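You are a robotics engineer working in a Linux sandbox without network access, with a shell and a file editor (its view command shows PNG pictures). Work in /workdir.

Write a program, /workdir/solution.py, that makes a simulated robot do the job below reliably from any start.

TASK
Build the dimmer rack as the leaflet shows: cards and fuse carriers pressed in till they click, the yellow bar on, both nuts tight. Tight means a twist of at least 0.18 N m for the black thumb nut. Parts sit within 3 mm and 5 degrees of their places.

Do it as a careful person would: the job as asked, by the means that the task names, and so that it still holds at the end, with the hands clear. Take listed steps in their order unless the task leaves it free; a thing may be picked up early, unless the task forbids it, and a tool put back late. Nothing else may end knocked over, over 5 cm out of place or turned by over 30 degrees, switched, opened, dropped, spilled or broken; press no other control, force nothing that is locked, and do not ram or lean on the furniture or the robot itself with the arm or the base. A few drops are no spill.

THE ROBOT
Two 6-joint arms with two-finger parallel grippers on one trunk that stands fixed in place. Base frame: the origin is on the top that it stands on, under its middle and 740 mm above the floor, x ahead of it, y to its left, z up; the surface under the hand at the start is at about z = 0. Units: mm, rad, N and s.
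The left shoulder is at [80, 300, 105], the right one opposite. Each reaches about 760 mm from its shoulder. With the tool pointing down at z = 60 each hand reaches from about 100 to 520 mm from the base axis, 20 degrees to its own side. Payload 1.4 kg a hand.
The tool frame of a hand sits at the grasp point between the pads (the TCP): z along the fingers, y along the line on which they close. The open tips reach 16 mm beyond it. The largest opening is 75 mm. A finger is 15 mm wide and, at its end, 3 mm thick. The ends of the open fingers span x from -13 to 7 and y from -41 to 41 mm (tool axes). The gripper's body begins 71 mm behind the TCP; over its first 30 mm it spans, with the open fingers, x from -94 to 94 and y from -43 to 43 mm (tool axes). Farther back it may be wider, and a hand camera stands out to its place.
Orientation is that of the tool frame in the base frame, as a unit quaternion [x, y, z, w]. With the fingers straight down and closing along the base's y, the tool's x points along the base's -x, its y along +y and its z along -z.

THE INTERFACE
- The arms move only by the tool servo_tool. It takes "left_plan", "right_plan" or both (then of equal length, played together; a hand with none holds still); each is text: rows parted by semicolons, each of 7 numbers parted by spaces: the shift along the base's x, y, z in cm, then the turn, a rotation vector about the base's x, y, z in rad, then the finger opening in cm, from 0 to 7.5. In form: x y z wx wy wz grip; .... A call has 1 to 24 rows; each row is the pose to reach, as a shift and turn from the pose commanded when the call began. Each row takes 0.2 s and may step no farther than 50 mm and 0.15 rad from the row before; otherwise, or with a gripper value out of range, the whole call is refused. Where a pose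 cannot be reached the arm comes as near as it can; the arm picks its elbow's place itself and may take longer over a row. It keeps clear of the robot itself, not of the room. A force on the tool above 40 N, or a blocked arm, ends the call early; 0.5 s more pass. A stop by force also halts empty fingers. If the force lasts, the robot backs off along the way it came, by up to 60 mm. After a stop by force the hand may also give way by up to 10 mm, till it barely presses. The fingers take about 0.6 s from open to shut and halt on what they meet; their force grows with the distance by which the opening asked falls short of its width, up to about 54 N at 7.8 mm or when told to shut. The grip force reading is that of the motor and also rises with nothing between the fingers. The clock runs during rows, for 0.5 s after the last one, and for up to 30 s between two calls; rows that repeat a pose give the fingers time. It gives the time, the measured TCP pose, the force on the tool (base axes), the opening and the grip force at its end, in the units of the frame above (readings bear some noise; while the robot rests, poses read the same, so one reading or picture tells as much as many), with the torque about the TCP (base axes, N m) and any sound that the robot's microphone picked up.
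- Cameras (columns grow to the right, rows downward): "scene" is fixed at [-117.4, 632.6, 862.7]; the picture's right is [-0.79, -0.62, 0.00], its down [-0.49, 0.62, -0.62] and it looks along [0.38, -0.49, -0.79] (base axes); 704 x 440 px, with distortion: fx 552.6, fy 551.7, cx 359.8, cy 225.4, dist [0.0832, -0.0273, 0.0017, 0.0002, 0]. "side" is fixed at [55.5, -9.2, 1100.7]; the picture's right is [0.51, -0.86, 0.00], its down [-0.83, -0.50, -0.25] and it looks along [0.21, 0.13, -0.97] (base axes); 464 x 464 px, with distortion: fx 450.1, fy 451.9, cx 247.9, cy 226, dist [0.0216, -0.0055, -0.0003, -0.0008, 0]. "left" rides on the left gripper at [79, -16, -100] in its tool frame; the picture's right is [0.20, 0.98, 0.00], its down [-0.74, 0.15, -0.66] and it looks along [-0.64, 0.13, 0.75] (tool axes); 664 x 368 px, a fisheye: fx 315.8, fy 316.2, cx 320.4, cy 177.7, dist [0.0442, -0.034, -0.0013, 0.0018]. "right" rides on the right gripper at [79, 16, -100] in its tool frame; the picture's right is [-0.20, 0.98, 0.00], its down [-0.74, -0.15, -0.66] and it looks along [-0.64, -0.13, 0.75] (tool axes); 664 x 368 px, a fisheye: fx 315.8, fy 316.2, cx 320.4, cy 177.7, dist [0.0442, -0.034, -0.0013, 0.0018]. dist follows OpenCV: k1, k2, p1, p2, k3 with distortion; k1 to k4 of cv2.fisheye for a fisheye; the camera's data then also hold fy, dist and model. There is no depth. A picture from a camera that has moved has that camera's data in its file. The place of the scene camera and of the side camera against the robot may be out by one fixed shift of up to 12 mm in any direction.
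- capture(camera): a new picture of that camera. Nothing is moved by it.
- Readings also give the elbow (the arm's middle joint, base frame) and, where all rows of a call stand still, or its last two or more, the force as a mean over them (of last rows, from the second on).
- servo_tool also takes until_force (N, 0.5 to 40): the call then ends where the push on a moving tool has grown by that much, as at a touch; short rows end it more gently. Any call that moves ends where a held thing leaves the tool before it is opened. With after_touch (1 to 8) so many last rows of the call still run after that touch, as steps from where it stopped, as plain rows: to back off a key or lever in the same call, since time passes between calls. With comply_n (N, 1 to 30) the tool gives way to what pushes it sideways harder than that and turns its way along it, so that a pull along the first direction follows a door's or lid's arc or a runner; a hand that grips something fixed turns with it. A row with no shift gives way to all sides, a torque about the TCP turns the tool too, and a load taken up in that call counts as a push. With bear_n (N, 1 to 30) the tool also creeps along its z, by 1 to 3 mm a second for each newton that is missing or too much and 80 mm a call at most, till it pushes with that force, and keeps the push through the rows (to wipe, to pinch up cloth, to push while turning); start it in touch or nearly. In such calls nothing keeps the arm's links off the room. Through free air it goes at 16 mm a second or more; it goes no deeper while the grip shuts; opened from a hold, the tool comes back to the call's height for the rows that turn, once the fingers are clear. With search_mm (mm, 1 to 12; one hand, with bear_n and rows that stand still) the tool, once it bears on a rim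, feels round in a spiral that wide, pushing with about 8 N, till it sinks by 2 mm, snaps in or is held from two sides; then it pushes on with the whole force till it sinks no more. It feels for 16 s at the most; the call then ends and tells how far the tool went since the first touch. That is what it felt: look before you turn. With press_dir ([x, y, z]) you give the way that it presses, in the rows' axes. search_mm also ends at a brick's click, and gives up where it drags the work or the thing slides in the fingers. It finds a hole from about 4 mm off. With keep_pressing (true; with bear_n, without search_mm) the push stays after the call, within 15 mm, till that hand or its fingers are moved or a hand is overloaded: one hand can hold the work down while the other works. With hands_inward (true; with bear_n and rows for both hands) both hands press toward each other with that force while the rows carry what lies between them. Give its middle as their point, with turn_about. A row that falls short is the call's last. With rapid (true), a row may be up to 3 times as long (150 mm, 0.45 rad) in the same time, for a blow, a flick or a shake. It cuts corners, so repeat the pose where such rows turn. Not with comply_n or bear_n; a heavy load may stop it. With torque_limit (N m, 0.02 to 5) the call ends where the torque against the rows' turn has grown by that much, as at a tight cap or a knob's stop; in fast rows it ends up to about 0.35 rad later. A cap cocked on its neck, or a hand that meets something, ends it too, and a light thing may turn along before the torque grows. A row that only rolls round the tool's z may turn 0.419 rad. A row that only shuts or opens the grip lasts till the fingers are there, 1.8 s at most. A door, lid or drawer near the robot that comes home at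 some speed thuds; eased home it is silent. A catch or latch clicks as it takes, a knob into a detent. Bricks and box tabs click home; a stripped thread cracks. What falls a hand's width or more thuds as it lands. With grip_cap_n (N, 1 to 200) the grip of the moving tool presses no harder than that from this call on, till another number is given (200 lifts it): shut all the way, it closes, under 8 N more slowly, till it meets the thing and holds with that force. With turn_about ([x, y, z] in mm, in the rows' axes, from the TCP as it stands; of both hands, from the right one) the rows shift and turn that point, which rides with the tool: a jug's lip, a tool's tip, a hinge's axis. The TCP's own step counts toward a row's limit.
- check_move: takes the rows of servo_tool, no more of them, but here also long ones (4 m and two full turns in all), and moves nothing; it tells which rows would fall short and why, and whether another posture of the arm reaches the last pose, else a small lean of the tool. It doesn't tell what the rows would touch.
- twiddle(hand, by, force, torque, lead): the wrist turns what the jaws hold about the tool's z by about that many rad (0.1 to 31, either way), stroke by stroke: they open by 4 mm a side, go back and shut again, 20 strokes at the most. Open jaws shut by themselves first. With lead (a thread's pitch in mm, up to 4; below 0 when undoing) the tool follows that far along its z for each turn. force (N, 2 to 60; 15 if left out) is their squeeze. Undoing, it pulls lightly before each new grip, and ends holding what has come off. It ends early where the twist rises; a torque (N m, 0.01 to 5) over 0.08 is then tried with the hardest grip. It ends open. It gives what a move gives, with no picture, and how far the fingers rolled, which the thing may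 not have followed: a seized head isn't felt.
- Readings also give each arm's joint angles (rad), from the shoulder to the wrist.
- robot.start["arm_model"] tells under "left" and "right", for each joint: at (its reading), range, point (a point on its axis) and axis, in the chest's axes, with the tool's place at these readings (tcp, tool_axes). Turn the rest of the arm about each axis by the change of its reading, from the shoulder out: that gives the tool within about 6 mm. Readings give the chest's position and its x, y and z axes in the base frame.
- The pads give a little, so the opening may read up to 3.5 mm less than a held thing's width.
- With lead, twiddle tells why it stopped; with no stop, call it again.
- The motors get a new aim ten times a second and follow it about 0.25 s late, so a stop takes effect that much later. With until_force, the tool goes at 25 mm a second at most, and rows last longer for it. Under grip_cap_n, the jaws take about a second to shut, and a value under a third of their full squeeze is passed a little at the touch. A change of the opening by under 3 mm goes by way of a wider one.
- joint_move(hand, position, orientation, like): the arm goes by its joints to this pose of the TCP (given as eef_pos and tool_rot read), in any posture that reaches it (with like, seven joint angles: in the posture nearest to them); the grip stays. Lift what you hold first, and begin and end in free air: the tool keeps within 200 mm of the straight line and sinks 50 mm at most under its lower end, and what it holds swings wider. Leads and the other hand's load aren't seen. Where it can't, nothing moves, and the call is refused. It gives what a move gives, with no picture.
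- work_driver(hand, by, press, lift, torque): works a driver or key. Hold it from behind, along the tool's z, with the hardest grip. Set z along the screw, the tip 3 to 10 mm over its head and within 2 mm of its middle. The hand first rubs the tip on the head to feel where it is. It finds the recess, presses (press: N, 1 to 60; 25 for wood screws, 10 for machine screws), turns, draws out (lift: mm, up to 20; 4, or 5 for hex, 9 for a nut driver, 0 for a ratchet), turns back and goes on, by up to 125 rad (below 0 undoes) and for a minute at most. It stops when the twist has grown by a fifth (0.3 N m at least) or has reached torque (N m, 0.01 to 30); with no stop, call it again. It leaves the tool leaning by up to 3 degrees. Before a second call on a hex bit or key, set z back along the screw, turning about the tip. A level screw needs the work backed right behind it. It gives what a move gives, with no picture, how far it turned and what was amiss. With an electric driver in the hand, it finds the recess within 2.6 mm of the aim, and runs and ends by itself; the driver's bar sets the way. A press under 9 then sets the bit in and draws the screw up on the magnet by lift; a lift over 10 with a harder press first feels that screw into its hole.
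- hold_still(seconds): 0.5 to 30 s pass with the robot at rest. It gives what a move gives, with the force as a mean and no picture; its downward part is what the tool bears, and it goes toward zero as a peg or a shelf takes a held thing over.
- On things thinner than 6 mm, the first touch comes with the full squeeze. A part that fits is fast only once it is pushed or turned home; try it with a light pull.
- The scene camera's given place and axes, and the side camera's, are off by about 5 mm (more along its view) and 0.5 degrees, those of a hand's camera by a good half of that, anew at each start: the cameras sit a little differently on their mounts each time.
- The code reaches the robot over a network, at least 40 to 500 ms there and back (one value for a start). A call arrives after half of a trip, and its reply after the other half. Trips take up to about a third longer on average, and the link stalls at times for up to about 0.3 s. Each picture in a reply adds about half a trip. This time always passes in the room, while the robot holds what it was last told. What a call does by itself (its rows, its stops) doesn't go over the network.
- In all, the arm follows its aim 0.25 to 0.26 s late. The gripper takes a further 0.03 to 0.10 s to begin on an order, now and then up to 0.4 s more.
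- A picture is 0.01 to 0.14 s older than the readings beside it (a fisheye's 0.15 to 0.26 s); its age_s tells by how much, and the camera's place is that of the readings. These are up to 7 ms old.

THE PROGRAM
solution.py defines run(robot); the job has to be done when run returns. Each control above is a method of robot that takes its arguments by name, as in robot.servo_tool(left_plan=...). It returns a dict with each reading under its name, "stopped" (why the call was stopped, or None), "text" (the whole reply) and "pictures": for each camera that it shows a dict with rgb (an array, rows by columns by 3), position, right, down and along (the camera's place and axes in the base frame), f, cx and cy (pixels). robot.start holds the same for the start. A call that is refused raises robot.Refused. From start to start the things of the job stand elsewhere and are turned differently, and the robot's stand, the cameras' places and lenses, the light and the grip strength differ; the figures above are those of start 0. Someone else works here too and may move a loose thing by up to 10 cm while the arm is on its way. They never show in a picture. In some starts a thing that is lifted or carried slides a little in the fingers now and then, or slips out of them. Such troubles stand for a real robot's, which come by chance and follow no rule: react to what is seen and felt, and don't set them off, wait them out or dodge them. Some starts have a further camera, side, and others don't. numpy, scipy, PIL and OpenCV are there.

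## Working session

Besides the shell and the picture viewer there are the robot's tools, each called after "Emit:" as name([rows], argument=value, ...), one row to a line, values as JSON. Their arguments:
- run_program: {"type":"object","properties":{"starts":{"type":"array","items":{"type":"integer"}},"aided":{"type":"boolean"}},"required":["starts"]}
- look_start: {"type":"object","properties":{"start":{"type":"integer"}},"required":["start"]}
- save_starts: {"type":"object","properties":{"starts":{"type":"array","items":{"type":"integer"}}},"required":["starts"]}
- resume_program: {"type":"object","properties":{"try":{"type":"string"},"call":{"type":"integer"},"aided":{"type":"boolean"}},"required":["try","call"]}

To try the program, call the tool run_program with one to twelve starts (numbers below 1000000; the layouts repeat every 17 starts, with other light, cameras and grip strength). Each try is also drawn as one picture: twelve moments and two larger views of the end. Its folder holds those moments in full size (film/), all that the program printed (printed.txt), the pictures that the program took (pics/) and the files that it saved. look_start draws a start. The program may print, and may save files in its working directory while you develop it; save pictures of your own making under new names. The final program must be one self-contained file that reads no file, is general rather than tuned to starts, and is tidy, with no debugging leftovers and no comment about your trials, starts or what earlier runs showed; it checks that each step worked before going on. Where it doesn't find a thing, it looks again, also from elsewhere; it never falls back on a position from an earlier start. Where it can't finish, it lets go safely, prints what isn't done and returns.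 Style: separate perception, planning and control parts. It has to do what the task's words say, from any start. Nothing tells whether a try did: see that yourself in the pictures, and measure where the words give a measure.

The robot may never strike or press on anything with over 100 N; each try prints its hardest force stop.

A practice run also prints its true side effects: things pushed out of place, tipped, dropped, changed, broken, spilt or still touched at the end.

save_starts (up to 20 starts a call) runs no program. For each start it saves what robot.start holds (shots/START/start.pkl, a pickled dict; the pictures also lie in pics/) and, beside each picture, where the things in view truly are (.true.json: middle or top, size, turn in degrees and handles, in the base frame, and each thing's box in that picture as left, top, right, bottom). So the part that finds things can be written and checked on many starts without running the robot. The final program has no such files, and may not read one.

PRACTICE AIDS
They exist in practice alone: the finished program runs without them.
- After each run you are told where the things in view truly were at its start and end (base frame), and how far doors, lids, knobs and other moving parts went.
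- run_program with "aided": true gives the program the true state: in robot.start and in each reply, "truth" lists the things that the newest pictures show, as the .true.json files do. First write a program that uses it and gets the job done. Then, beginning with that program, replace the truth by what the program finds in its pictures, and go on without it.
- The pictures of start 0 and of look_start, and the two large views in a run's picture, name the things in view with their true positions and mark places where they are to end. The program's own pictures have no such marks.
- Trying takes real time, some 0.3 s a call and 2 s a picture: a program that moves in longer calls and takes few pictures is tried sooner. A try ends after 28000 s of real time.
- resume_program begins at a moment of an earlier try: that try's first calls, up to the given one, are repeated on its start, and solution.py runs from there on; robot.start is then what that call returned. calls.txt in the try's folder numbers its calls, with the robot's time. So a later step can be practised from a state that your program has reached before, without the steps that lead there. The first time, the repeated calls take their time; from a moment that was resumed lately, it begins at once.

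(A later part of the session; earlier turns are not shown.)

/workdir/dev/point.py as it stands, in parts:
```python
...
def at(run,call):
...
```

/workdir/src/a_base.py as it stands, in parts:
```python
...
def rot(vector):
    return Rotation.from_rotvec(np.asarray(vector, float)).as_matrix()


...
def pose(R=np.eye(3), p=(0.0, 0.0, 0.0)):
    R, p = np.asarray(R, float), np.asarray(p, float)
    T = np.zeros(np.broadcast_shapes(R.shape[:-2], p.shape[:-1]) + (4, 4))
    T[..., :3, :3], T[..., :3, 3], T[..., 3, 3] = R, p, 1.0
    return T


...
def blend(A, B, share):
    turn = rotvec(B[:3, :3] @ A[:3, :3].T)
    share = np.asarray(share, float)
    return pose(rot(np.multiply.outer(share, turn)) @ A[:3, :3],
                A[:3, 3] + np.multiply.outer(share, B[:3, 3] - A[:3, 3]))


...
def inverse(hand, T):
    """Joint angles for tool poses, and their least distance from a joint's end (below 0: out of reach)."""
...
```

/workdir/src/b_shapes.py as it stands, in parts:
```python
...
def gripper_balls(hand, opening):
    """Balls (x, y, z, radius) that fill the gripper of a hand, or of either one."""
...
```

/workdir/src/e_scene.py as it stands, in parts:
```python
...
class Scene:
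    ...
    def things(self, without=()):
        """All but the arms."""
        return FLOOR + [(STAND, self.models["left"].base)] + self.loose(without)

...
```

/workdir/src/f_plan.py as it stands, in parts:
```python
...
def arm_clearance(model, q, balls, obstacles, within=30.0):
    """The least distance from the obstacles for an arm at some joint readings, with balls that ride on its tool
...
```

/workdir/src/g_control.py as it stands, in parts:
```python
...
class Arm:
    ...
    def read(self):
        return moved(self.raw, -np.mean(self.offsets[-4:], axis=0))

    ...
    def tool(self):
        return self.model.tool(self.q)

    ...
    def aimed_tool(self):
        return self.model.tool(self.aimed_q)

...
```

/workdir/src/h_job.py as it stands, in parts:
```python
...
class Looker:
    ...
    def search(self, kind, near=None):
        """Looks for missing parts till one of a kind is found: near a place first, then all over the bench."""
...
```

```bash
cd /workdir && cat src/h_job.py | grep -v "# DEV" | cut -c1-130
```

```text
# =====================================================================================
# The job, part 1: getting about and looking
# =====================================================================================


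def slab(top):
    return [(Body([box((-330, 420), (-700, 700), (-10, top), ANY, traced=False)]), ORIGIN)]


def bench_points(x, y, step):
    points = np.array([(a, b, 15.0) for a in np.arange(*x, step) for b in np.arange(*y, step)])
    return points[FIXTURE.distance(points + 25 * EZ) > 5]


class Looker:
    """Moves the arms through free air and keeps the scene up to date."""

    def __init__(self, robot):
        self.scene = Scene(robot)
        self.arms, self.rng = self.scene.arms, self.scene.rng

    def balls(self, arm):
        balls = gripper_balls(arm.hand, round(max(arm.gap, arm.opening)))
        return np.r_[balls, load_balls(arm.load.kind, arm.hold)] if arm.load else balls

    def path(self, arm, goal):
        """A free way to some joint readings, or None. If the arm was stopped on its last way, a wider one."""
        for margin in (WIDE_MARGIN, TRAVEL_MARGIN)[not arm.wary:]:
            path = plan_path(arm.model, arm.aimed_q, goal, self.balls(arm), self.scene.obstacles(arm.hand),
                             self.rng, margin)
            if path is not None:
                return path
        return None

    def drive(self, arm, path):
        """Takes an arm along a way. If it is stopped there, it goes back a little."""
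        if path is None:
            raise Trouble("there is no free way for the %s arm" % arm.hand)
        arm.wary = arm.follow(path[1:], 0.7 if arm.load else 1.0, rest=2, dwell=0.7)
        if arm.wary:
            spot, line = arm.tool[:3, 3], np.concatenate([joint_line(a, b) for a, b in zip(path, path[1:])])
            arm.follow(line[joint_distance(arm.q, line).argmin()::-1][:8], 0.5)
            raise Trouble("the %s arm was stopped on its way" % arm.hand, spot)

    def travel(self, arm, goal, opening=None):
        """Takes an arm to joint readings; the other one makes way if it has to and can."""
        other = self.arms[other_hand(arm.hand)]
        if gap_between(arm.aim, arm.read)[0] > 6 and np.linalg.norm(arm.force) < 3.5:
            arm.aim = arm.read
        if opening is not None and opening < arm.opening - 5:
            arm.grip(opening)
        arm.opening = arm.opening if opening is None else opening
        room = arm_clearance(arm.model, goal[None], self.balls(arm), other.model.things(other.q, other.gap), 50.0)[0]
        path = self.path(arm, goal) if other.load or room > 45 else None
        if path is None and not other.load:
            self.park(other)
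            path = self.path(arm, goal)
        self.drive(arm, path)

    def travel_to(self, arm, tool, opening=None):
        self.travel(arm, arm.model.joints(tool)[0], opening)

    def park(self, arm):
        if np.abs(arm.aimed_q - REST).max() > 0.1:
            self.drive(arm, self.path(arm, REST))

    def free_arms(self):
        return [arm for arm in self.arms.values() if not arm.load]

    def view_options(self, arm, sight):
        scene = self.scene
        obstacles = scene.obstacles(arm.hand)
        return plan_views(arm.model, arm.q, sight, scene.lens[arm.hand], scene.free_cells(arm.hand, FULL_OPENING),
                          gripper_balls(arm.hand, FULL_OPENING), obstacles,
                          [t for t in obstacles if not any(t is u for u in scene.unseen)], self.rng)

    def note(self, sight, view):
        sight.note(view.camera, view.lens, self.scene.free_cells(view.hand, view.stances[view.hand][1]),
                   self.scene.things() + view.robot_parts[3:])

    def gather(self, sight, count, arms, take=None):
        """Takes so many views of a sight, each from where it adds most."""
        views = []
        for _ in range(count):
            options = sorted(((gain, arm.hand, q) for arm in arms for gain, q in self.view_options(arm, sight)[:3]),
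                             key=lambda option: -option[0])
            for _, hand, q in options[:3]:
                try:
                    self.travel(self.arms[hand], q, FULL_OPENING)
                except Trouble:
                    continue
                views.append((take or self.scene.look)(hand))
                self.note(sight, views[-1])
                break
        return views

    def survey(self):
        """Finds the fixture from high up, then the parts from nearer by."""
        scene, views = self.scene, []
        for arm in self.arms.values():
            arm.follow([REST])
        scene.unseen = slab(175) + [(Body([box((170, 900), (-700, 700), (0, 300), ANY, traced=False),
                                          box((-900, 900), (-900, -470), (0, 900), ANY, traced=False)]), ORIGIN)]
        for _ in range(3):
            for arm, side in zip(self.arms.values(), (1, -1)):
                sight = Sight(bench_points((-170, 171), (-250, 451), 40.0) * (1, side, 1), 380.0)
                views += self.gather(sight, 3, [arm], scene.snap)
                self.park(arm)
            if scene.calibrate(views):
                break
        else:
            raise Trouble("the kitting board isn't to be seen")
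        scene.unseen = slab(125) + [(LEAFLET, shift(265, y)) for y in (-110, 90)]
        sight = Sight(bench_points((-300, 201), (-540, 521), 30.0), 300.0)
        for view in views:
            self.note(sight, view)
        for arm in self.arms.values():
            views += self.gather(sight, 6, [arm])
            self.park(arm)
            sight_fingers([view for view in views if view.hand == arm.hand], arm.model)
            arm.model.refit()
        scene.find_missing(views)
        scene.unseen = []

    def search(self, kind, near=None):
        """Looks for missing parts till one of a kind is found: near a place first, then all over the bench."""
        scene, arms = self.scene, self.free_arms()
        scene.unseen, wanted = slab(125), scene.missing()[kind]
        boxes = [(BENCH_LOW, BENCH_HIGH, 8)] * 2
        if near is not None:
            boxes.insert(0, (near - (150, 150, 400), near + (150, 150, 400), 4))
        try:
            for low, high, count in boxes:
                low, high = np.maximum(low, BENCH_LOW), np.minimum(high, BENCH_HIGH)
                sight = Sight(bench_points((low[0], high[0]), (low[1], high[1]), 30.0), 280.0)
                scene.find_missing(self.gather(sight, count, arms), low, high)
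                if scene.missing()[kind] < wanted:
                    return
        finally:
            scene.unseen = []
        raise Trouble("a %s is nowhere to be seen" % kind)

    def look_round(self, parts, count):
        """Views of some parts from several sides."""
        scene = self.scene
        skins = [apply(scene.pose_of(part), SKINS[part.kind][0].points) for part in parts]
        scene.unseen = slab(125)
        views = self.gather(Sight(np.concatenate([skin[::len(skin) // 20 + 1] for skin in skins]), 240.0),
                            count, self.free_arms())
        scene.unseen = []
        return views

    def review(self, point):
        """Looks at the parts around a point again, and searches for those that are gone."""
        scene = self.scene
        parts = [part for part in scene.parts if not part.place
                 and np.linalg.norm((scene.middle_of(part) - point)[:2]) < 140]
        views = self.look_round(parts, 3) if parts else []
        gone = [part for part in parts if not scene.locate(part, views, 3.0, 0.1) and not scene.holder(part)]
        scene.parts = [part for part in scene.parts if part not in gone]
        for part in gone:
            if scene.missing()[part.kind]:
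                self.search(part.kind, scene.middle_of(part))

    def watch(self, arm, place):
        """Takes a view with the free hand of what the working hand's camera sees least well:
        the lower end of the held part and the fixture around its place."""
        scene, helper = self.scene, self.arms[other_hand(arm.hand)]
        skin, T = SKINS[arm.load.kind][0], scene.pose_of(arm.load)
        low = np.flatnonzero((skin.points[:, 2] < 40) & (abs(skin.normals[:, 2]) < 0.5))[::3]
        away = np.linalg.norm(FIXTURE.edge - apply(place.T, place.rim * EZ), axis=1)
        around = self.rng.choice(np.argsort(away)[:400], len(low) // 2 + 1)
        sight = Sight(np.r_[apply(T, skin.points[low]), FIXTURE.edge[around]], 200.0,
                      np.r_[skin.normals[low] @ T[:3, :3].T, unit(FIXTURE.sides[around].sum(axis=1))])
        sight.note(arm.tool @ arm.model.mount, scene.lens[arm.hand], scene.free_cells(arm.hand, arm.gap), [])
        scene.unseen = [(body, moved(B, -drop * EZ)) for body, B in arm.model.things(arm.q, arm.gap)
                        for drop in (place.leeway.rise / 2, place.leeway.rise)]
        views = self.gather(sight, 1, [helper])
        if not views:
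            self.park(helper)
        scene.unseen = []
        return [view for view in views if view.sighting]
```

```bash
cd /workdir && sed -n '/^def plan_path/,/^class Sight/p' src/f_plan.py | grep -v "# DEV" | cut -c1-130; grep -n "def let_go" -A22 src/i_handle.py | grep -v "# DEV" | cut -d- -f2- | cut -c1-130;  grep -n "    def follow" -A34 src/g_control.py | grep -v "# DEV" | cut -d- -f2- | cut -c1-130; grep -n "MARGIN *=\|MARGIN, *WIDE\|BENCH_LOW, BENCH_HIGH =" src/*.py; grep -n "    def things" -A14 src/e_scene.py | cut -d- -f2-
```

```text
def plan_path(model, start, goal, balls, obstacles, rng, margin):
    """Joint readings along a way that keeps clear by a margin, or by half of it if need be.
    Near its ends it may be as tight as they are. None if no way is found."""
    ends = np.array([start, goal])
    end_room, end_tools = arm_clearance(model, ends, balls, obstacles, margin + 2), model.tool(ends)

    def free_part(a, b):
        """The line from a to b as far as it is free, and whether that is all of it."""
        line = joint_line(a, b)
        away = [np.add(*np.multiply(gap_between(model.tool(line), T), [[1], [80]])) for T in end_tools]
        enough = np.min([room - 1.5 + 0.12 * distance for room, distance in zip(end_room, away)], axis=0)
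        tight = arm_clearance(model, line, balls, obstacles, needed + 1) < np.minimum(needed, enough)
        return line[:np.argmax(np.r_[tight, True])], not tight.any()

    def stations(count):
        """Free joint readings, some between the ends and drawn back, some above either end; the nearest first."""
        share = np.clip(rng.uniform(-0.4, 1.4, (count, 1)), 0, 1)
        between = start + share * (goal - start) + rng.uniform(0.1, 1.2, (count, 1)) * (
            rng.normal(0, 0.25, (count, 6)) / JOINT_COST + (0, -0.4, -0.15, 0, 0, 0))
        lifts = rng.uniform(15, 130, (count // 4, 1, 1)) * (EZ + rng.normal(0, 0.3, (count // 4, 2, 3)))
        above = model.joints(moved(end_tools, lifts).reshape(-1, 4, 4))[0]
        q = np.clip(np.r_[between, above], JOINT_LOW + 0.08, JOINT_HIGH - 0.08)
        q = q[model.joints(model.tool(q))[1] > 0.02]
        q = q[arm_clearance(model, q, balls, obstacles, needed + 1) > needed]
        return q[np.argsort(joint_distance(start, q) + joint_distance(q, goal))]

    def grow(ways, target):
        """Carries the nearest of some ways on towards a target. Gives it, and whether it has got there."""
        way = min(ways, key=lambda way: joint_distance(way[-1], target))
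        line, arrived = free_part(way[-1], target)
        if arrived or len(line) > 6:
            way = way + [line[-1 if arrived else -4]]
            ways.append(way)
        return way, arrived

    def shortened(way):
        if len(way) < 3:
            return way
        skip = next((k for k in range(len(way) - 1, 1, -1) if free_part(way[0], way[k])[1]), 1)
        return way[:1] + shortened(way[skip:])

    needed, forward_ways, backward_ways = margin, [[start]], [[goal]]
    if free_part(start, goal)[1]:
        return ends
    for needed in margin * np.array([1, 1, 1, 0.8, 0.65, 0.5, 0.5, 0.5]):
        for target in stations(16):
            there, back = grow(forward_ways, target)[0], grow(backward_ways, target)[0]
            if free_part(there[-1], back[-1])[1]:
                return np.array(shortened(there + back[::-1]))
    return None


class Sight:
116:    def let_go(self, arm, leeway):
        part = arm.load
        part.T, arm.load = self.scene.pose_of(part), None
        self.draw_back(arm, leeway)

    def carry(self, arm, tool, look=lambda: None):
        """Takes a held part to where it is with the tool at a pose, and makes sure that it hasn't slid far."""
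        hold = arm.hold
        self.travel_to(arm, tool)
        self.check_hold(arm, look(), 3.0, 0.1)
        distance, angle = gap_between(inv(hold), inv(arm.hold))
        if distance > 5 or angle > 0.12:
            raise Trouble("the %s has slid in the fingers" % arm.load.kind)

    def pass_over(self, route):
        giver, taker = self.arms[route.hand], self.arms[other_hand(route.hand)]
        G = route.grips.T[route.grip] @ inv(route.tool) @ route.take_tool
        self.carry(giver, route.tool)
        self.take(taker, route.part, self.scene.pose_of(route.part) @ G, route.grips, route.take)

    def lay(self, route):
        arm, part = self.arms[route.hand], route.part
        T = route.tool @ arm.hold
92:    def follow(self, path, pace=1.0, rest=1, dwell=0.0, **options):
        """Goes through joint readings, easing in and out. Pace is a share of the highest usual speed;
        it dwells for so many rows at each corner and rests for so many at the end."""
        path = np.concatenate([joint_line(a, b, 0.01) for a, b in zip(np.r_[[self.aimed_q], path], path)])
        poses = forward(self.hand, path)
        distance, angle = gap_between(poses[:-1], poses[1:])
        rows = np.maximum(distance / ROW_MM, angle / ROW_RAD) / pace + dwell * (distance < 1e-6)
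        way = np.r_[0, np.cumsum(rows + 1e-9)]
        count = int(way[-1]) + 2
        steps = np.minimum(np.minimum(np.arange(count), np.arange(count)[::-1]) + 1, 2.0)
        marks = np.r_[np.cumsum(steps) / steps.sum(), np.ones(rest)] * way[-1]
        return self.send(np.stack([np.interp(marks, way, q) for q in path.T], 1), **options)

    def joints(self, poses):
        q, margin = self.model.joints(poses)
        if np.min(margin) < -0.02:
            raise Trouble("the %s hand can't reach that far" % self.hand)
        return np.clip(q, JOINT_LOW + 0.004, JOINT_HIGH - 0.004)

    def line(self, T, speed=100.0, **options):
        """Takes the tool straight to a true pose, at so many mm a second."""
        return self.follow(self.joints(blend(self.aimed_tool, T, np.linspace(0, 1, 9)[1:])),
                           0.2 * speed / ROW_MM, **options)

    def settle(self, T, tolerance=1.0, tries=3):
        """Makes up for the joints' friction till the tool rests at a true pose, or touches something."""
        for _ in range(tries):
            distance, angle = gap_between(self.tool, T)
            if distance < tolerance and angle < 0.012 * tolerance or np.linalg.norm(self.force) > 3.5:
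                break
            self.aim = self.read
            self.line(T, 40.0)

    def centre(self, T):
src/e_scene.py:8:BENCH_LOW, BENCH_HIGH = np.array([-340.0, -570.0, 6.0]), np.array([215.0, 560.0, 130.0])
src/f_plan.py:7:TRAVEL_MARGIN, WIDE_MARGIN = 18.0, 48.0
56:    def things(self, without=()):
        """All but the arms."""
        return FLOOR + [(STAND, self.models["left"].base)] + self.loose(without)

    def obstacles(self, hand, without=()):
        other = self.arms[other_hand(hand)]
        return (self.things(list(without) + [self.arms[hand].load]) + self.unseen
                + other.model.things(other.q, other.gap))

    def missing(self):
        return {kind: count - sum(part.kind == kind for part in self.parts) for kind, count in KIT.items()}

    def free_cells(self, hand, gap):
        """How far each cell of a camera's picture is from its border and from its own gripper (0 to 1)."""
        key = (hand, round(gap / 3))
```

```bash
cd /workdir && sed -n '150,200p' src/d_find.py | grep -v "# DEV" | cut -c1-130; sed -n '1,68p' src/d_find.py | grep -v "# DEV" | cut -c1-130; grep -n "LEAFLET =" -B2 -A6 src/b_shapes.py | cut -c1-140; cat tmp/v5.py | head -20 | cut -c1-170
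```

```text
    return [Guess(kind, T, clues, others) for T in poses]


class Guess:
    """A part as some views suggest it: fitted to their edges, and rated by these and by their colours."""

    def __init__(self, kind, T, clues, others, spring=None, rest=None, reaches=(6, 4, 2.5, 2)):
        self.kind, self.body, self.clues = kind, SHAPES[kind], clues
        spring = spring_at(self.body.middle, 4.0, 0.15) if spring is None else spring
        self.T, self.share, information = fit_pose(
            self.body, T, [clue.view for clue in clues[:5]], FLOOR + others, reaches, spring, rest)
        self.information = information + spring
        self.weigh()

    def weigh(self):
        gain, self.cells = support(self.kind, self.T[None], self.clues)[:, 0]
        self.gain = gain / (self.cells + 10)
        self.merit = (self.gain + 0.3) * self.share ** 1.5 * self.cells ** 0.25

    @property
    def sound(self):
        """Whether it is good enough to be believed on its own."""
        return self.gain > 0.7 and self.share > (0.63 if self.kind in ROUND else 0.55)

    @property
    def likely(self):
        """Whether it is good enough to be believed where such a part is expected."""
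        return self.gain > 0.4 and self.share > 0.35 or self.gain > -0.1 and self.share > 0.6


def find_parts(clues, wanted, known, low, high, rng):
    """Finds as many parts of each kind as are wanted within a box, the plainest first."""
    found, wanted, others = [], dict(wanted), list(known)
    for clue in clues:
        clue.explain(known)
    for kinds in (CARDS + ("bar",), ("fuse carrier", "nut")):
        tried = []
        for _ in range(3):
            guesses = []
            for colour in sorted({MARKS[kind][0] for kind in kinds if wanted.get(kind)}):
                rivals = [kind for kind in kinds if MARKS[kind][0] == colour]
                top = np.minimum(high, (high[0], high[1], 70 if colour == BLACK else 130))
                count = sum(wanted.get(kind, 0) for kind in rivals) + 2
                for seed in seeds(clues, colour, low, top, tried if colour == BLACK else [])[:count]:
                    tried.append(seed)
                    guesses += [guess for kind in rivals
                                for guess in guesses_at(kind, seed, shown_best(clues, seed, 7), others, rng)]
            while guesses:
                best = max(guesses, key=lambda guess: guess.merit * guess.sound)
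                guesses = [guess for guess in guesses if guess is not best and guess.sound]


# =====================================================================================
# Perception, part 3: finding the loose parts in several views at once
# =====================================================================================

# The colour that gives each kind away, and where on the part it lies.
MARKS = {"control card": (GREEN, (6, 0, 84)), "power card": (RED, (6, 0, 84)), "triac card": (BLUE, (6, 0, 84)),
         "bar": (YELLOW, (0, 0, 7)), "fuse carrier": (BLACK, (0, 0, 31)), "nut": (BLACK, (0, 0, 9))}
SKINS = {kind: [Skin(body, step * (1.0 if body.radius > 30 else 0.4)) for step in (14.0, 6.0)]
         for kind, body in SHAPES.items()}
FLOOR = [(FIXTURE, ORIGIN), (ROOM, ORIGIN)]


def above_floor(points):
    on_board = (abs(points[..., 0]) < 148) & (abs(points[..., 1]) < 378)
    return points[..., 2] - BOARD_TOP * on_board


def find_leaflet(clues, rng):
    """The pose of the leaflet on its stand behind the board, by its white page against the mat."""
    page = Skin(LEAFLET, 16.0, lambda points, normals, areas: (normals[:, 0] < -0.5) & (points[:, 2] < 90))
    page.colours[:] = BOARD

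    def placement(states):
        return pose(axis_turn(2, states[:, 2]), np.c_[states[:, :2], np.zeros(len(states))])

    def score(states):
        return sum(clue.weigh(page, inv(clue.view.camera) @ placement(states))[0] for clue in clues)

    guesses = np.array([(x, y, 0.0) for x in range(250, 331, 20) for y in range(-200, 201, 25)])
    rounds = [(3, 20, 1.0), (1, 40, 0.7), (1, 40, 0.5), (1, 40, 0.3)]
    return placement(evolve(score, guesses, np.add, np.array([10, 15, 0.05]), rounds, rng)[0])[0]


def shown_best(clues, point, count):
    """The views that have a point nearest and in plain sight."""
    around = point + np.r_[np.eye(3), -np.eye(3)[:2], [(0, 0, 0)]] * 12.0
    marks = []
    for clue in clues:
        cell, span = clue.cells(*apply(inv(clue.view.camera), around).T)
        marks.append(((span < clue.depth.ravel()[cell] + 4) / np.maximum(span, 200) ** 2).sum())
    return [clues[k] for k in np.argsort(marks)[::-1][:count] if marks[k] > 0]


def support(kind, poses, clues, fine=1):
    """How much better the views are explained with such a part at each of the poses, and over how many cells."""
    weighed = [clue.weigh(SKINS[kind][fine], inv(clue.view.camera) @ poses) for clue in clues]
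    return np.sum(weighed, axis=0) if clues else np.zeros((2, len(poses)))


def seeds(clues, colour, low, high, tried):
    """The places within a box at which most views show a colour that nothing known explains."""
    step = 6.0 if colour == BLACK else 8.0
    grid = np.float32(np.stack(np.meshgrid(*map(np.arange, low, high, [step] * 3), indexing="ij"), axis=-1))
    points, total, weights = grid.reshape(-1, 3), 0.0, 1.0
    for clue in clues:
        to_camera = np.float32(inv(clue.view.camera))
        cell, span = clue.cells(*(to_camera[:3, :3] @ points.T + to_camera[:3, 3:]))
        weight = (span < clue.depth.ravel()[cell] + 4) * np.minimum(350 / span, 1) ** 2
        gain = np.maximum(clue.gain(cell, colour), clue.gain(cell, ORANGE) if colour == BLACK else -1.5)
        total, weights = total + weight * np.maximum(gain, -1.5), weights + weight
    in_rack = (abs(points[:, 0] - SLOT_X) < 56) & (abs(points[:, 1]) < 120) & (points[:, 2] < GUIDE_TOP - 10)
    total = ndimage.uniform_filter((total / weights * ~in_rack).reshape(grid.shape[:3]), 2)
    peaks = np.flatnonzero((total == ndimage.maximum_filter(total, 5)) & (total > 0.25))
    return [point for point in points[peaks[np.argsort(-total.ravel()[peaks])]] - step / 2
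            if all(np.linalg.norm(point - old) > 10 for old in tried)]

180-             box((130, 425), (610, 1400), (0, 280), ANY, traced=False),
181-             box((-1200, -495), (-600, -470), (-200, 1500), ANY, traced=False)])
182:LEAFLET = Body([Solid([(x, y, z) for y in (-210, 210) for x, z in ((-97, 0), (96, 0), (96, 265), (41, 265))],
183-                      ANY, traced=False)])
184-SHAPES = {
185-    "power card": Body(card_solids(RED, ((-34, -2), (30, 58), 12.5, BLUE), ((6, 32), (38, 50), 12, BLACK))),
186-    "control card": Body(card_solids(GREEN, ((-36, 36), (22, 62), 4, ANY))),
187-    "triac card": Body(card_solids(BLUE, ((-31, -9), (39, 61), 11, ORANGE), ((-30, -10), (22, 30), 9, YELLOW),
188-                                   ((7, 33), (35, 60), 11, BLACK))),
exec(open('/workdir/dev/replay.py').read())
# v5.py WORD HALF RUN:view,view ...   crops round the nearest part of a kind, plain and with outline
ims=[];word=sys.argv[1];half=int(sys.argv[2])
for a in sys.argv[3:]:
    run,nums=a.split(':');sc,views,D=load(run)
    for n in map(int,nums.split(',')):
        v=views[n];v.camera=v.camera0;after=views[min(n+1,len(views)-1)]
        tool=sc.models[v.hand].tool(v.stances[v.hand][0])
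        k=min((k for k in range(len(v.parts)) if word in v.parts[k][0]),key=lambda k:np.linalg.norm(apply(v.parts[k][1],SHAPES[v.parts[k][0]].middle)-tool[:3,3]))
        th=[(SHAPES[a],T) for a,T in v.parts];s=150/half
        c=v.lens.project(apply(inv(v.camera),apply(th[k][1],th[k][0].middle)))
        for t in ([],[th[k]]):
            im=draw(v,t,[x for j,x in enumerate(th) if j!=k],sc=s,gamma=.8,flip=False)
            im=cv2.getRectSubPix(im,(300,300),tuple(float(x) for x in (c+.5)*s))[::-1,::-1].copy();cv2.putText(im,'%s %d %s'%(run[9:],n,v.hand),(5,20),0,.6,(0,255,255),2)
sheet(ims,6)
```

```bash
cd /workdir && cat dev/replay.py | cut -c1-200 | head -40; grep -n "    def send" -A36 src/g_control.py | grep -v "# DEV" | cut -d- -f2- | cut -c1-130; grep -n "^def arm_clearance" -A22 src/f_plan.py | cut -d- -f2- | cut -c1-130; grep -n "^def gripper_balls" -B3 -A24 src/*.py | cut -d- -f3- | cut -c1-130
```

```text
exec(open('/workdir/dev/load.py').read())
def load(run):
    D=pickle.load(open(f'/workdir/runs/{run}/dev.pkl','rb'));start=int(run.split('start')[1])
    sc=Scene(Fake(0));views=[]
    for h,m in sc.models.items():
        d=D['models'][h];m.stand=d['stand'];m.sightings=d['sightings'];m.finger_sighting=d['finger_sighting'];m.adopt(d['x'])
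    for k,d in enumerate(D['views']):
        v=View(d['rgb'],sc.lens[d['hand']],d['hand'],d['stances']);v.white=d['white'];v.sighting=d['sighting'];v.truth=d['truth'];v.number=k;v.parts=d['parts'];v.call=d['call'];v.camera0=d['camera'];p
    sc.leaflet=[(LEAFLET,T) for T in D['leaflet']]
    for a in sc.arms.values(): a.raw=a.aim=forward(a.hand,REST)
    return sc,views,D
def draw(view,things,others=(),sc=2,gamma=.7,colour=(255,0,255),flip=True):
    im=cv2.resize((255*(view.rgb[...,::-1]/255)**gamma).astype(np.uint8),None,fx=sc,fy=sc,interpolation=cv2.INTER_CUBIC)
    for k,(b,T) in enumerate(things):
        if not len(b.edge): continue
        i,px,n,c=view.outline(b,T,[t for j,t in enumerate(things) if j!=k]+list(others))
        for p in px: cv2.circle(im,tuple(np.round(((p+.5)*sc-.5)*16).astype(int)),int(6*sc),colour,-1,cv2.LINE_AA,4)
    if flip: im=im[::-1,::-1].copy()
    cv2.putText(im,str(getattr(view,'number','')),(5,22),0,.7,(0,255,255),2)
    return im
def sheet(ims,cols,name='a'):
    ims=list(ims)
    while len(ims)%cols: ims.append(np.zeros_like(ims[0]))
    cv2.imwrite(f'/workdir/tmp/{name}.png',np.vstack([np.hstack(ims[i:i+cols]) for i in range(0,len(ims),cols)]))
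def residuals(m):
    q,seen,w=(np.array(c) for c in zip(*m.sightings));e=six(seen@inv(m.camera(q,m.x)))
    return np.einsum('ni,nij,nj->n',e,w,e)
def show_model(m):
    x=m.x;print(m.hand,'base',x[:3],np.degrees(x[3:6]),'off',np.degrees(x[6:12]),'sag',np.degrees(x[12:18]),'mount',x[18:21],np.degrees(x[21:]))
67:    def send(self, rows, **options):
        """Plays rows of joint readings. Tells whether the arm was stopped or held up."""
        for first in range(0, len(rows), ROWS_A_CALL):
            poses = forward(self.hand, np.array(rows[first:first + ROWS_A_CALL]))
            numbers = np.c_[(poses[:, :3, 3] - self.aim[:3, 3]) / 10, rotvec(poses[:, :3, :3] @ self.aim[:3, :3].T),
                            np.full(len(poses), self.opening / 10)]
            plan = ";".join(" ".join("%.4f" % value for value in row) for row in numbers)
            try:
                reply = self.robot.servo_tool(**{self.hand + "_plan": plan}, **options)
            except self.robot.Refused as refusal:
                raise Trouble("the %s arm refused to move: %s" % (self.hand, refusal))
            for arm in self.arms.values():
                arm.take(reply)
            self.clicks += any(sound in str(reply.get("heard")) for sound in ("snap", "click"))
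            short = any("out of reach" in key for key in reply) and np.linalg.norm(self.force) < 5
            self.aim = self.read if reply["stopped"] or short else poses[-1]
            if self.load and self.gap < EMPTY_GAP:
                part, self.load = self.load, None
                part.T = self.tool @ self.hold
                raise Trouble("the %s has slipped out" % part.kind, self.tool[:3, 3])
            if (reply["stopped"] or any("leant on something" in key for key in reply)
                    or short and gap_between(self.read, poses[-1])[0] > 8):
                return True
        return False

    def follow(self, path, pace=1.0, rest=1, dwell=0.0, **options):
        """Goes through joint readings, easing in and out. Pace is a share of the highest usual speed;
        it dwells for so many rows at each corner and rests for so many at the end."""
        path = np.concatenate([joint_line(a, b, 0.01) for a, b in zip(np.r_[[self.aimed_q], path], path)])
        poses = forward(self.hand, path)
        distance, angle = gap_between(poses[:-1], poses[1:])
        rows = np.maximum(distance / ROW_MM, angle / ROW_RAD) / pace + dwell * (distance < 1e-6)
        way = np.r_[0, np.cumsum(rows + 1e-9)]
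        count = int(way[-1]) + 2
        steps = np.minimum(np.minimum(np.arange(count), np.arange(count)[::-1]) + 1, 2.0)
        marks = np.r_[np.cumsum(steps) / steps.sum(), np.ones(rest)] * way[-1]
        return self.send(np.stack([np.interp(marks, way, q) for q in path.T], 1), **options)
49:def arm_clearance(model, q, balls, obstacles, within=30.0):
    """The least distance from the obstacles for an arm at some joint readings, with balls that ride on its tool
    (a fingertip first)."""
    starts, ends, _, tool = link_ends(model.hand, q + model.bend(q))
    link, share = LINK_BALLS[:, 0].astype(int), LINK_BALLS[:, 1:2]
    centres = np.concatenate([apply(tool, balls[:, :3]), starts[:, link] * (1 - share) + ends[:, link] * share], 1)
    room = ball_clearance(apply(model.base, centres), np.r_[balls[:, 3], LINK_BALLS[:, 2]], obstacles, within)
    return np.minimum(room, 3 * (guard_clearance(model.hand, q, 2 * balls[0, 1]) - 3))


def joint_distance(a, b):
    return np.linalg.norm((b - a) * JOINT_COST, axis=-1)


def joint_line(a, b, step=0.035):
    return np.linspace(a, b, int(joint_distance(a, b) / step) + 2)


def plan_path(model, start, goal, balls, obstacles, rng, margin):
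    """Joint readings along a way that keeps clear by a margin, or by half of it if need be.
    Near its ends it may be as tight as they are. None if no way is found."""
    ends = np.array([start, goal])
    end_room, end_tools = arm_clearance(model, ends, balls, obstacles, margin + 2), model.tool(ends)


@functools.cache
src/b_shapes.py:214:def gripper_balls(hand, opening):
    """Balls (x, y, z, radius) that fill the gripper of a hand, or of either one."""
    balls, z = [], REACH - 1.5
    while z > -62:
        back, front, thick = (np.interp(-z, -FINGER_LEVELS[:, 0], FINGER_LEVELS[:, k]) for k in (1, 2, 3))
        radius = max(thick / 2 + 0.3, 1.5)
        count = int(math.ceil((front - back - 2 * radius) / (1.3 * radius + 3))) + 1
        balls += [(x, side * (opening / 2 + radius), z, radius)
                  for x in np.linspace(back + radius, front - radius, count) for side in (1, -1)]
        z -= 0.8 * radius + 3
    y = MOUNT[hand][1, 3] if hand else 0.0
    balls += [(x, b, -76, 17) for x in (-78, -56, -33, -10) for b in (-33, -11, 11, 33)]
    balls += [(-44, 0, c, 34) for c in (-108, -138, -168)] + [(x, y / 2, -112, 13) for x in (0, 20, 40, 60)]
    return np.array(balls + [(82, y + b, -110, 20) for b in (-7, 7)])


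FINGERS = {side: Body(finger_solids(side, grow=0.7)) for side in (1, -1)}
OPEN_FINGERS = Body([s for side in (1, -1) for s in finger_solids(side, FULL_OPENING / 2, colour=BLACK)], 1.5)
PALM = Body([box((-92, 14), (-47, 47), (-90, -58), ANY), box((-78, -10), (-34, 34), (-200, -90), ANY)])
CAMERA_ARM = Body([box((-10, 66), (-20, 20), (-122, -102), ANY), box((62, 100), (-40, 40), (-128, -92), ANY)])
LINKS = [Body([box((-45, 45), (-42, 42), (-42, length + 42), ANY)])
         for length in (UPPER_ARM, math.hypot(*FOREARM), WRIST_LINK, 45.0)]
STAND = Body([cylinder(0, 0, 48, (0, 80), ANY, sides=10), box((-160, 32), (-32, 32), (80, 900), ANY)]
             + [solid for x, y, _ in ARM_BASE.values() for solid in (
                 box((x - 38, x + 38), (y - 102, y + 102), (0, 6), ANY), cylinder(x, y, 42, (0, 135), ANY, sides=10))])
```

```bash
cd /workdir && cat > tmp/rows.py <<'E'
# rows.py RUN CALL(1-based): clearance along the rows of a call
exec(open('/workdir/dev/point.py').read())
run,call=sys.argv[1],int(sys.argv[2])
job,sc,D=at(run,call)
name,args,reply=D['calls'][call-1]
hand=[k[:-5] for k in args if k.endswith('_plan')][0];arm=sc.arms[hand]
print('checkpoint',max(k for k in D['points'] if k<=call),hand,'aim',arm.aimed_tool[:3,3].round(),'gap',arm.gap)
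rows=np.array([[float(v) for v in r.split()] for r in args[hand+'_plan'].split(';')])
poses=pose(rot(rows[:,3:6])@arm.aim[:3,:3],arm.aim[:3,3]+10*rows[:,:3])
poses=np.r_[[arm.aim],poses]
poses=np.concatenate([blend(a,b,np.array([0,.5])) for a,b in zip(poses,poses[1:])])
q=inverse(hand,poses)[0]
for k in range(len(q)):
    T=arm.model.tool(q[k])
    print(k/2,T[:3,3].round(),T[:3,2].round(2),T[:3,0].round(2),[round(float(arm_clearance(arm.model,q[k][None],gripper_balls(hand,g),sc.things(),60.)[0]),1) for g in (arm.gap,10*rows[0,6])])
E
grep -n "^def inverse\|^def forward" src/*.py; python3 tmp/rows.py 025_start1710 411 2>&1 | head -14; grep -n "def pick" -A30 src/i_handle.py | grep -v "# DEV" | cut -d- -f2- | cut -c1-130;  grep -n "def take" -A36 src/i_handle.py | grep -v "# DEV" | cut -d- -f2- | cut -c1-130
```

```text
src/a_base.py:138:def forward(hand, q):
src/a_base.py:142:def inverse(hand, T):
checkpoint 410 right aim [-113.  -12.  105.] gap 22.4
0.0 [-113.  -12.  105.] [ 0.04  0.25 -0.97] [-0.25 -0.93 -0.25] [15.0, -2.3]
0.5 [-104.  -13.  107.] [ 0.05  0.26 -0.96] [-0.28 -0.92 -0.26] [7.2, -2.7]
1.0 [-96. -13. 109.] [ 0.06  0.27 -0.96] [-0.31 -0.91 -0.28] [-0.5, -2.5]
1.5 [-79. -15. 113.] [ 0.08  0.29 -0.95] [-0.36 -0.88 -0.3 ] [-1.5, -2.2]
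2.0 [-62. -17. 117.] [ 0.1   0.31 -0.95] [-0.41 -0.85 -0.32] [-0.5, -6.8]
2.5 [-45. -22. 121.] [ 0.12  0.32 -0.94] [-0.46 -0.82 -0.34] [-3.8, -6.8]
3.0 [-27. -26. 125.] [ 0.15  0.34 -0.93] [-0.5  -0.78 -0.37] [-6.8, 1.3]
3.5 [-10. -33. 130.] [ 0.17  0.35 -0.92] [-0.54 -0.74 -0.39] [-3.4, -0.0]
4.0 [  8. -39. 135.] [ 0.2   0.37 -0.91] [-0.58 -0.7  -0.41] [-1.4, 4.6]
4.5 [ 25. -48. 139.] [ 0.23  0.38 -0.9 ] [-0.62 -0.66 -0.43] [8.2, 6.4]
5.0 [ 43. -57. 144.] [ 0.26  0.38 -0.89] [-0.65 -0.61 -0.45] [27.5, 12.9]
5.5 [ 60. -68. 149.] [ 0.29  0.39 -0.87] [-0.68 -0.56 -0.47] [38.7, 30.3]
6.0 [ 77. -79. 154.] [ 0.32  0.39 -0.86] [-0.71 -0.51 -0.49] [53.6, 46.6]
98:    def pick(self, route):
        self.take(self.arms[route.hand], route.part, route.picks.tool_for(route.hand, route.grip),
                  route.grips, route.grip, route.picks.leeway)

    def check_hold(self, arm, views=None, slide=1.5, twist=0.05):
        """Measures how the part sits between the pads."""
        part = arm.load
        if not gap_suits(arm.gap, arm.held_by[0]):
            arm.held_by = (round(arm.gap), False)
        part.information = hold_information(arm.hold, slide, twist)
        if not (self.scene.locate(part, views or [self.scene.look(arm.hand)], 0.2, 0.003)
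                or self.scene.locate(part, self.look_round([part], 2), slide, twist)):
            raise Trouble("the %s doesn't sit in the hand as it did" % part.kind, self.scene.middle_of(part))

    def draw_back(self, arm, leeway):
        arm.grip(arm.held_by[0] + leeway.play)
        arm.line(arm.aimed_tool @ backed(leeway.back), 60.0)

    def let_go(self, arm, leeway):
        part = arm.load
        part.T, arm.load = self.scene.pose_of(part), None
        self.draw_back(arm, leeway)

    def carry(self, arm, tool, look=lambda: None):
        """Takes a held part to where it is with the tool at a pose, and makes sure that it hasn't slid far."""
        hold = arm.hold
        self.travel_to(arm, tool)
        self.check_hold(arm, look(), 3.0, 0.1)
        distance, angle = gap_between(inv(hold), inv(arm.hold))
        if distance > 5 or angle > 0.12:
            raise Trouble("the %s has slid in the fingers" % arm.load.kind)
75:    def take(self, arm, part, tool, grips, grip, leeway=ROOMY):
        scene, width, giver = self.scene, grips.width[grip], self.scene.holder(part)
        G = inv(scene.pose_of(part)) @ tool
        arrived = self.approach(arm, part, G, width + leeway.play, leeway.back)
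        hold = squared(part.kind, inv(arm.tool) @ scene.pose_of(part), G)
        if arrived:
            arm.grip(0.0)
        if not arrived or not gap_suits(arm.gap, width, 15 * gap_between(inv(hold), G)[1]):
            part.bad_grips.append(G)
            arm.grip(max(width + leeway.play, arm.gap + 8 * arrived))
            arm.line(arm.tool @ backed(leeway.back), 60.0)
            raise Trouble("the fingers didn't get the %s" % part.kind, scene.middle_of(part))
        if giver:
            giver.load = None
        arm.load, arm.hold, arm.held_by = part, hold, (width, grips.fits[grip])
        part.stuck = part.clicked = False
        if giver:
            self.draw_back(giver, ROOMY)
        else:
            arm.line(moved(arm.aimed_tool, leeway.rise * EZ), 50.0)
        self.check_hold(arm)

    def pick(self, route):
        self.take(self.arms[route.hand], route.part, route.picks.tool_for(route.hand, route.grip),
                  route.grips, route.grip, route.picks.leeway)

    def check_hold(self, arm, views=None, slide=1.5, twist=0.05):
        """Measures how the part sits between the pads."""
        part = arm.load
        if not gap_suits(arm.gap, arm.held_by[0]):
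            arm.held_by = (round(arm.gap), False)
        part.information = hold_information(arm.hold, slide, twist)
        if not (self.scene.locate(part, views or [self.scene.look(arm.hand)], 0.2, 0.003)
                or self.scene.locate(part, self.look_round([part], 2), slide, twist)):
            raise Trouble("the %s doesn't sit in the hand as it did" % part.kind, self.scene.middle_of(part))
```

```bash
cd /workdir && for s in 1703 1705 1706 1708 1714 1716; do grep -n "TROUBLE" runs/025_start$s/dev.txt | cut -c1-110 | sed "s/^/$s /"; done; grep -h " found" runs/02[25]_*/dev.txt | python3 -c "
import sys,re,collections
d=collections.defaultdict(list)
for l in sys.stdin:
    m=re.search(r'found (.*?) \[(.*?)\] tilt (\d+) gain ([\d.]+) share ([\d.]+)',l)
    d[m.group(1)].append((float(m.group(4)),float(m.group(5)),m.group(2),m.group(3)))
for k,v in d.items(): print(k,len(v),sorted(v)[:3])
"; grep -n "stopped\|leant" runs/025_*/dev.txt | grep -v "torque\|twist" | cut -c10-260 | head
```

```text
1703 170:[610 c112 v35 cpu66] TROUBLE the power card has slipped out 
1705 591:[1504 c364 v108 cpu107] TROUBLE the fuse carrier isn't where it was 
1705 606:[1539 c373 v112 cpu112] TROUBLE the fuse carrier isn't where it was 
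1705 642:[1615 c393 v118 cpu121] TROUBLE the fuse carrier has slid in the fingers 
1706 245:[643 c159 v47 cpu53] TROUBLE the triac card isn't where it was 
1706 380:[865 c241 v68 cpu70] TROUBLE the fingers didn't get the triac card 
1706 487:[1087 c302 v85 cpu87] TROUBLE the triac card hasn't stayed where it was laid 
1706 794:[1705 c476 v136 cpu111] TROUBLE the bar has slipped out 
1706 809:[1742 c486 v139 cpu114] TROUBLE the right arm was stopped on its way 
1706 825:[1775 c496 v143 cpu117] TROUBLE the bar isn't where it was 
1706 925:[1962 c554 v160 cpu127] TROUBLE the nut has slipped out 
1708 599:[1413 c363 v99 cpu99] TROUBLE the fuse carrier isn't where it was 
1714 300:[774 c188 v57 cpu61] TROUBLE the triac card isn't where it was 
1714 915:[2142 c552 v141 cpu102] TROUBLE the fingers didn't get the nut 
1716 422:[897 c257 v74 cpu67] TROUBLE the triac card isn't where it was 
triac card 76 [(1.58, 0.59, '-223.28  221.94   59.74', '5'), (1.63, 0.76, '-225.07  221.76   60.16', '4'), (1.81, 0.81, ' 39.16 199.57  43.78', '128')]
control card 24 [(1.91, 0.57, '  78.41 -234.21   31.98', '79'), (2.05, 0.8, '   9.25 -141.46   56.09', '17'), (2.06, 0.84, '  89.76 -285.49   16.19', '81')]
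bar 24 [(2.09, 0.85, '-120.33  251.95   23.5 ', '2'), (2.27, 0.92, '-120.05  251.98   23.68', '3'), (2.28, 0.82, '-119.59  253.22   22.95', '3')]
power card 25 [(1.81, 0.8, ' -5.05 249.17  60.58', '2'), (1.86, 0.64, ' 80.9  196.94  41.58', '80'), (1.89, 0.66, ' 81.22 196.95  41.67', '80')]
nut 50 [(1.18, 0.75, ' 96.16 -54.14  15.69', '0'), (1.45, 0.93, ' 66.05 -73.88  15.34', '2'), (1.53, 0.64, '-162.2  -308.71    9.4 ', '8')]
fuse carrier 74 [(0.78, 0.74, ' -76.95 -246.8    29.19', '179'), (0.84, 0.72, ' 208.71 -147.62   42.67', '130'), (0.98, 0.83, '-198.8  -177.26   20.47', '1')]
start1703/dev.txt:169:[610 c112 v35 cpu66]     servo_tool left {'left_plan': 24} t 312.7 F [1.2, -0.4, 1.7] Mz -0.04 gap 0.0 42.9 stopped in row 24 (left hand): the held thing left the tool; the commanded pose is now the measured one 
start1706/dev.txt:376:[863 c239 v68 cpu70]     servo_tool left {'left_plan': 6, 'until_force': 12} t 505.1 F [0.2, -0.6, 0.2] Mz 0.01 gap 22.6 0.1 stopped in row 6 (left hand): the force on the tool changed by as much as was asked; the commanded pose 
start1706/dev.txt:668:[1406 c406 v114 cpu101]     servo_tool right {'right_plan': 2} t 830.4 F [0.15, -0.11, 2.36] Mz 0.0 gap 14.8 59.3 stopped in row 1 (right hand): the force on the tool passed its limit at 40 N (the readings are from after the stop
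start1706/dev.txt:793:[1705 c476 v136 cpu111]     servo_tool left {'left_plan': 7} t 960.0 F [-0.3, 0.9, 0.1] Mz -0.02 gap 0.0 41.3 stopped in row 7 (left hand): the held thing left the tool; the commanded pose is now the measured one 
start1706/dev.txt:809:[1742 c486 v139 cpu114] TROUBLE the right arm was stopped on its way 
start1706/dev.txt:924:[1962 c554 v160 cpu127]     servo_tool right {'right_plan': 24} t 1125.2 F [0.1, 0.1, 0.1] Mz 0.03 gap 0.0 45.0 stopped in row 10 (right hand): the held thing left the tool; the commanded pose is now the measured one 
start1710/dev.txt:387:[979 c237 v71 cpu84]     servo_tool left {'left_plan': 24} t 536.7 F [-1.9, -1.4, -1.8] Mz 0.0 gap 0.0 43.5 stopped in row 10 (left hand): the held thing left the tool; the commanded pose is now the measured one 
```

```bash
cd /workdir && sed -n '655,680p;786,830p' runs/025_start1706/dev.txt | grep -v "look \|centre" | cut -c1-235
```

```text
[1398 c400 v113 cpu100]     servo_tool right {'right_plan': 14} t 822.3 F [0.39, 0.65, 0.5] Mz -0.01 gap 32.5 0.0  
[1399 c401 v114 cpu100]       locate fuse carrier gain 1.01 share 0.46 cells 142 by [ 0.4   0.22  0.1  -0.02  0.05 -0.08]
[1400 c401 v114 cpu101]       again  fuse carrier gain 0.97 share 0.55 cells 130 by [  2.16   1.07  -0.14   6.23   1.49 -45.74]
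[1400 c401 v114 cpu101]       strays [('fuse carrier', np.float32(0.98), 129), ('nut', np.float32(0.84), 220)]
[1401 c402 v114 cpu101]     servo_tool right {'right_plan': 5, 'until_force': 12} t 825.0 F [0.8, 0.1, 0.7] Mz 0.0 gap 32.5 0.1  
[1401 c402 v114 cpu101]          settle [-0.89  0.88  3.42]
[1402 c403 v114 cpu101]     servo_tool right {'right_plan': 3} t 826.2 F [-0.8, 0.2, -0.1] Mz -0.03 gap 32.5 0.1  
[1402 c403 v114 cpu101]          settle [ 0.93 -0.85 -0.24]
[1404 c404 v114 cpu101]     servo_tool right {'right_plan': 7, 'until_force': 12} t 828.3 F [-0.2, 0.3, 0.4] Mz -0.02 gap 32.5 0.2  
[1404 c404 v114 cpu101]          settle [ 1.05 -1.55 -0.34]
[1405 c405 v114 cpu101]     servo_tool right {'right_plan': 3} t 829.5 F [-0.3, 0.0, -0.2] Mz 0.0 gap 32.5 0.0  
[1405 c405 v114 cpu101]          settle [ 0.27  0.38 -0.34]
[1406 c406 v114 cpu101]     servo_tool right {'right_plan': 2} t 830.4 F [0.15, -0.11, 2.36] Mz 0.0 gap 14.8 59.3 stopped in row 1 (right hand): the force on the tool passed its limit at 40 N (the readings are from after the stop); the
[1406 c406 v114 cpu101]       gripped fuse carrier width 16.0 gap 14.8 off [-2.13  3.97 -2.43 -1.3  -0.05  0.35]
[1408 c407 v114 cpu101]     servo_tool right {'right_plan': 6} t 832.2 F [0.0, -0.3, -0.7] Mz 0.01 gap 14.5 59.3  
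[1411 c408 v115 cpu101]       locate fuse carrier gain 0.51 share 0.65 cells 326 by [ 0.33  1.58 -2.05 -0.64 -3.07  0.03]
[1411 c408 v115 cpu101] CHECKPOINT fuse carrier 2
[1412 c408 v115 cpu102]   route fuse carrier [-204.53 -248.26   57.49] held right fit fuse carrier 2 cost 0.2 w16@[ 0. -2. 35.] z[ 0.1 -0.2 -1. ] x[-0.7  0.7 -0.2] False [-111.39   -0.82   74.42]
[1420 c409 v115 cpu102]     servo_tool right {'right_plan': 21} t 838.3 F [-0.45, -1.12, -0.55] Mz 0.03 gap 14.5 59.4  
[1433 c410 v115 cpu102]     servo_tool left {'left_plan': 24} t 844.3 F [-0.5, 0.3, 0.3] Mz -0.02 gap 74.8 0.0  
[1436 c411 v115 cpu102]     servo_tool left {'left_plan': 4} t 845.8 F [0.26, -0.42, 0.66] Mz 0.02 gap 74.8 0.1  
[1443 c413 v117 cpu103]       locate fuse carrier gain 0.57 share 0.67 cells 411 by [-0.77 -0.33 -0.9   0.52  1.16 -0.01]
[1696 c472 v136 cpu111]          settle [-0.13  0.48 -0.85]
[1697 c473 v136 cpu111]     servo_tool left {'left_plan': 7, 'until_force': 12} t 955.4 F [0.4, -0.1, 0.9] Mz -0.01 gap 30.4 0.0  
[1697 c473 v136 cpu111]          settle [ 1.33 -0.03  0.32]
[1699 c474 v136 cpu111]     servo_tool left {'left_plan': 3} t 956.6 F [0.0, 0.2, 1.2] Mz 0.01 gap 30.4 0.0  
[1699 c474 v136 cpu111]          settle [ 0.83 -0.34  0.1 ]
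[1701 c475 v136 cpu111]     servo_tool left {'left_plan': 2} t 957.8 F [0.16, 0.17, 1.13] Mz 0.03 gap 13.0 59.0  
[1701 c475 v136 cpu111]       gripped bar width 14.0 gap 13.0 off [-0.23  0.64  0.13 -0.14  0.11  0.04]
[1705 c476 v136 cpu111]     servo_tool left {'left_plan': 7} t 960.0 F [-0.3, 0.9, 0.1] Mz -0.02 gap 0.0 41.3 stopped in row 7 (left hand): the held thing left the tool; the commanded pose is now the measured one 
[1705 c476 v136 cpu111] TROUBLE the bar has slipped out 
[1708 c477 v136 cpu111]     servo_tool left {'left_plan': 15} t 963.8 F [0.36, 0.42, -0.49] Mz 0.01 gap 74.5 0.0  
[1716 c479 v137 cpu111]     servo_tool left {'left_plan': 22} t 969.2 F [0.46, -0.45, -0.16] Mz 0.0 gap 74.5 0.1  
[1724 c481 v138 cpu111]     servo_tool left {'left_plan': 24} t 975.0 F [0.9, 0.3, -0.9] Mz -0.03 gap 74.5 0.0  
[1725 c482 v138 cpu111]     servo_tool left {'left_plan': 1} t 975.8 F [-0.44, -0.15, -0.51] Mz 0.0 gap 74.5 0.2  
[1728 c483 v139 cpu112]       locate bar gain -1.10 share 0.25 cells 3765 by [ 2.6  -1.64 -6.95  2.36 11.94 -0.43]
[1728 c483 v139 cpu112]       again  bar gain 2.35 share 0.70 cells 3185 by [ -5.24  -0.51 -32.49   0.11 -56.95  -0.16]
[1728 c483 v139 cpu112] CHECKPOINT the bar
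[1731 c483 v139 cpu114]   route bar [-124.3   252.26   24.72] pick cramped right fit the bar cost 4.6 w14@[ 0. -3.  8.] z[ 0.   0.6 -0.8] x[ 0.  -0.8 -0.6] False [-68.    -9.   118.22]
[1736 c484 v139 cpu114]     servo_tool left {'left_plan': 11} t 981.7 F [-0.18, 0.02, -0.33] Mz 0.01 gap 74.5 0.1  
[1740 c485 v139 cpu114]     servo_tool right {'right_plan': 17} t 985.5 F [0.2, 0.8, 0.6] Mz 0.05 gap 25.5 0.1  {'right hand out of reach, approached as far as the arm can': 'row 15 (row 15: the arm would meet the other arm; short by 1
[1742 c486 v139 cpu114]     servo_tool right {'right_plan': 8} t 987.7 F [-0.2, -0.4, 0.1] Mz 0.01 gap 25.5 0.1  
[1742 c486 v139 cpu114] TROUBLE the right arm was stopped on its way 
[1747 c487 v139 cpu115]     servo_tool right {'right_plan': 21} t 992.7 F [-0.12, 0.16, -0.01] Mz -0.01 gap 25.5 0.1  
[1750 c488 v139 cpu115]     servo_tool left {'left_plan': 12} t 995.8 F [0.1, -0.57, 0.48] Mz 0.05 gap 74.5 0.2  
[1756 c490 v140 cpu115]     servo_tool left {'left_plan': 13} t 999.4 F [-0.16, 0.18, -0.93] Mz -0.03 gap 74.5 0.0  
[1761 c492 v141 cpu115]     servo_tool left {'left_plan': 10} t 1002.4 F [0.1, -0.28, 0.35] Mz -0.02 gap 74.5 0.1  
[1764 c493 v142 cpu116]       locate bar gain 2.33 share 0.65 cells 3313 by [-0.53  0.15 -1.18 -0.13 -8.12  0.08]
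[1764 c493 v142 cpu116] CHECKPOINT the bar
[1765 c493 v142 cpu117]   route bar [-123.49  252.4    23.65] pick left pass the bar cost 5.9 w10@[  1. -30.   5.] z[-0.9 -0.5  0. ] x[-0.5  0.9  0. ] w14@[ 0. 29.  9.] z[ 0.   0.3 -0.9] x[ 0.  -0.9 -0.3] [-181.17   22.31  199.46]
[1768 c494 v142 cpu117]     servo_tool left {'left_plan': 2} t 1005.9 F [0.18, 0.13, 0.12] Mz 0.0 gap 25.5 0.0  
[1772 c495 v142 cpu117]     servo_tool left {'left_plan': 13} t 1009.1 F [-1.03, -0.32, 0.21] Mz -0.02 gap 25.5 0.0  
[1775 c496 v143 cpu117]       locate bar gain 2.44 share 0.55 cells 581 by [0.26 0.12 1.75 0.05 5.91 0.29]
[1775 c496 v143 cpu117]       again  bar gain 2.46 share 0.81 cells 799 by [-0.91  8.47  2.67 -2.09 66.76  2.48]
[1775 c496 v143 cpu117] TROUBLE the bar isn't where it was 
[1780 c497 v143 cpu117]     servo_tool left {'left_plan': 24} t 1015.3 F [0.4, 0.3, -0.2] Mz -0.01 gap 74.5 0.0  
[1784 c498 v143 cpu117]     servo_tool left {'left_plan': 16} t 1019.1 F [-0.16, 0.07, 0.51] Mz 0.03 gap 74.5 0.0  
[1789 c500 v144 cpu118]     servo_tool left {'left_plan': 13} t 1022.7 F [-0.08, 0.43, 0.69] Mz 0.02 gap 74.5 0.0  
```

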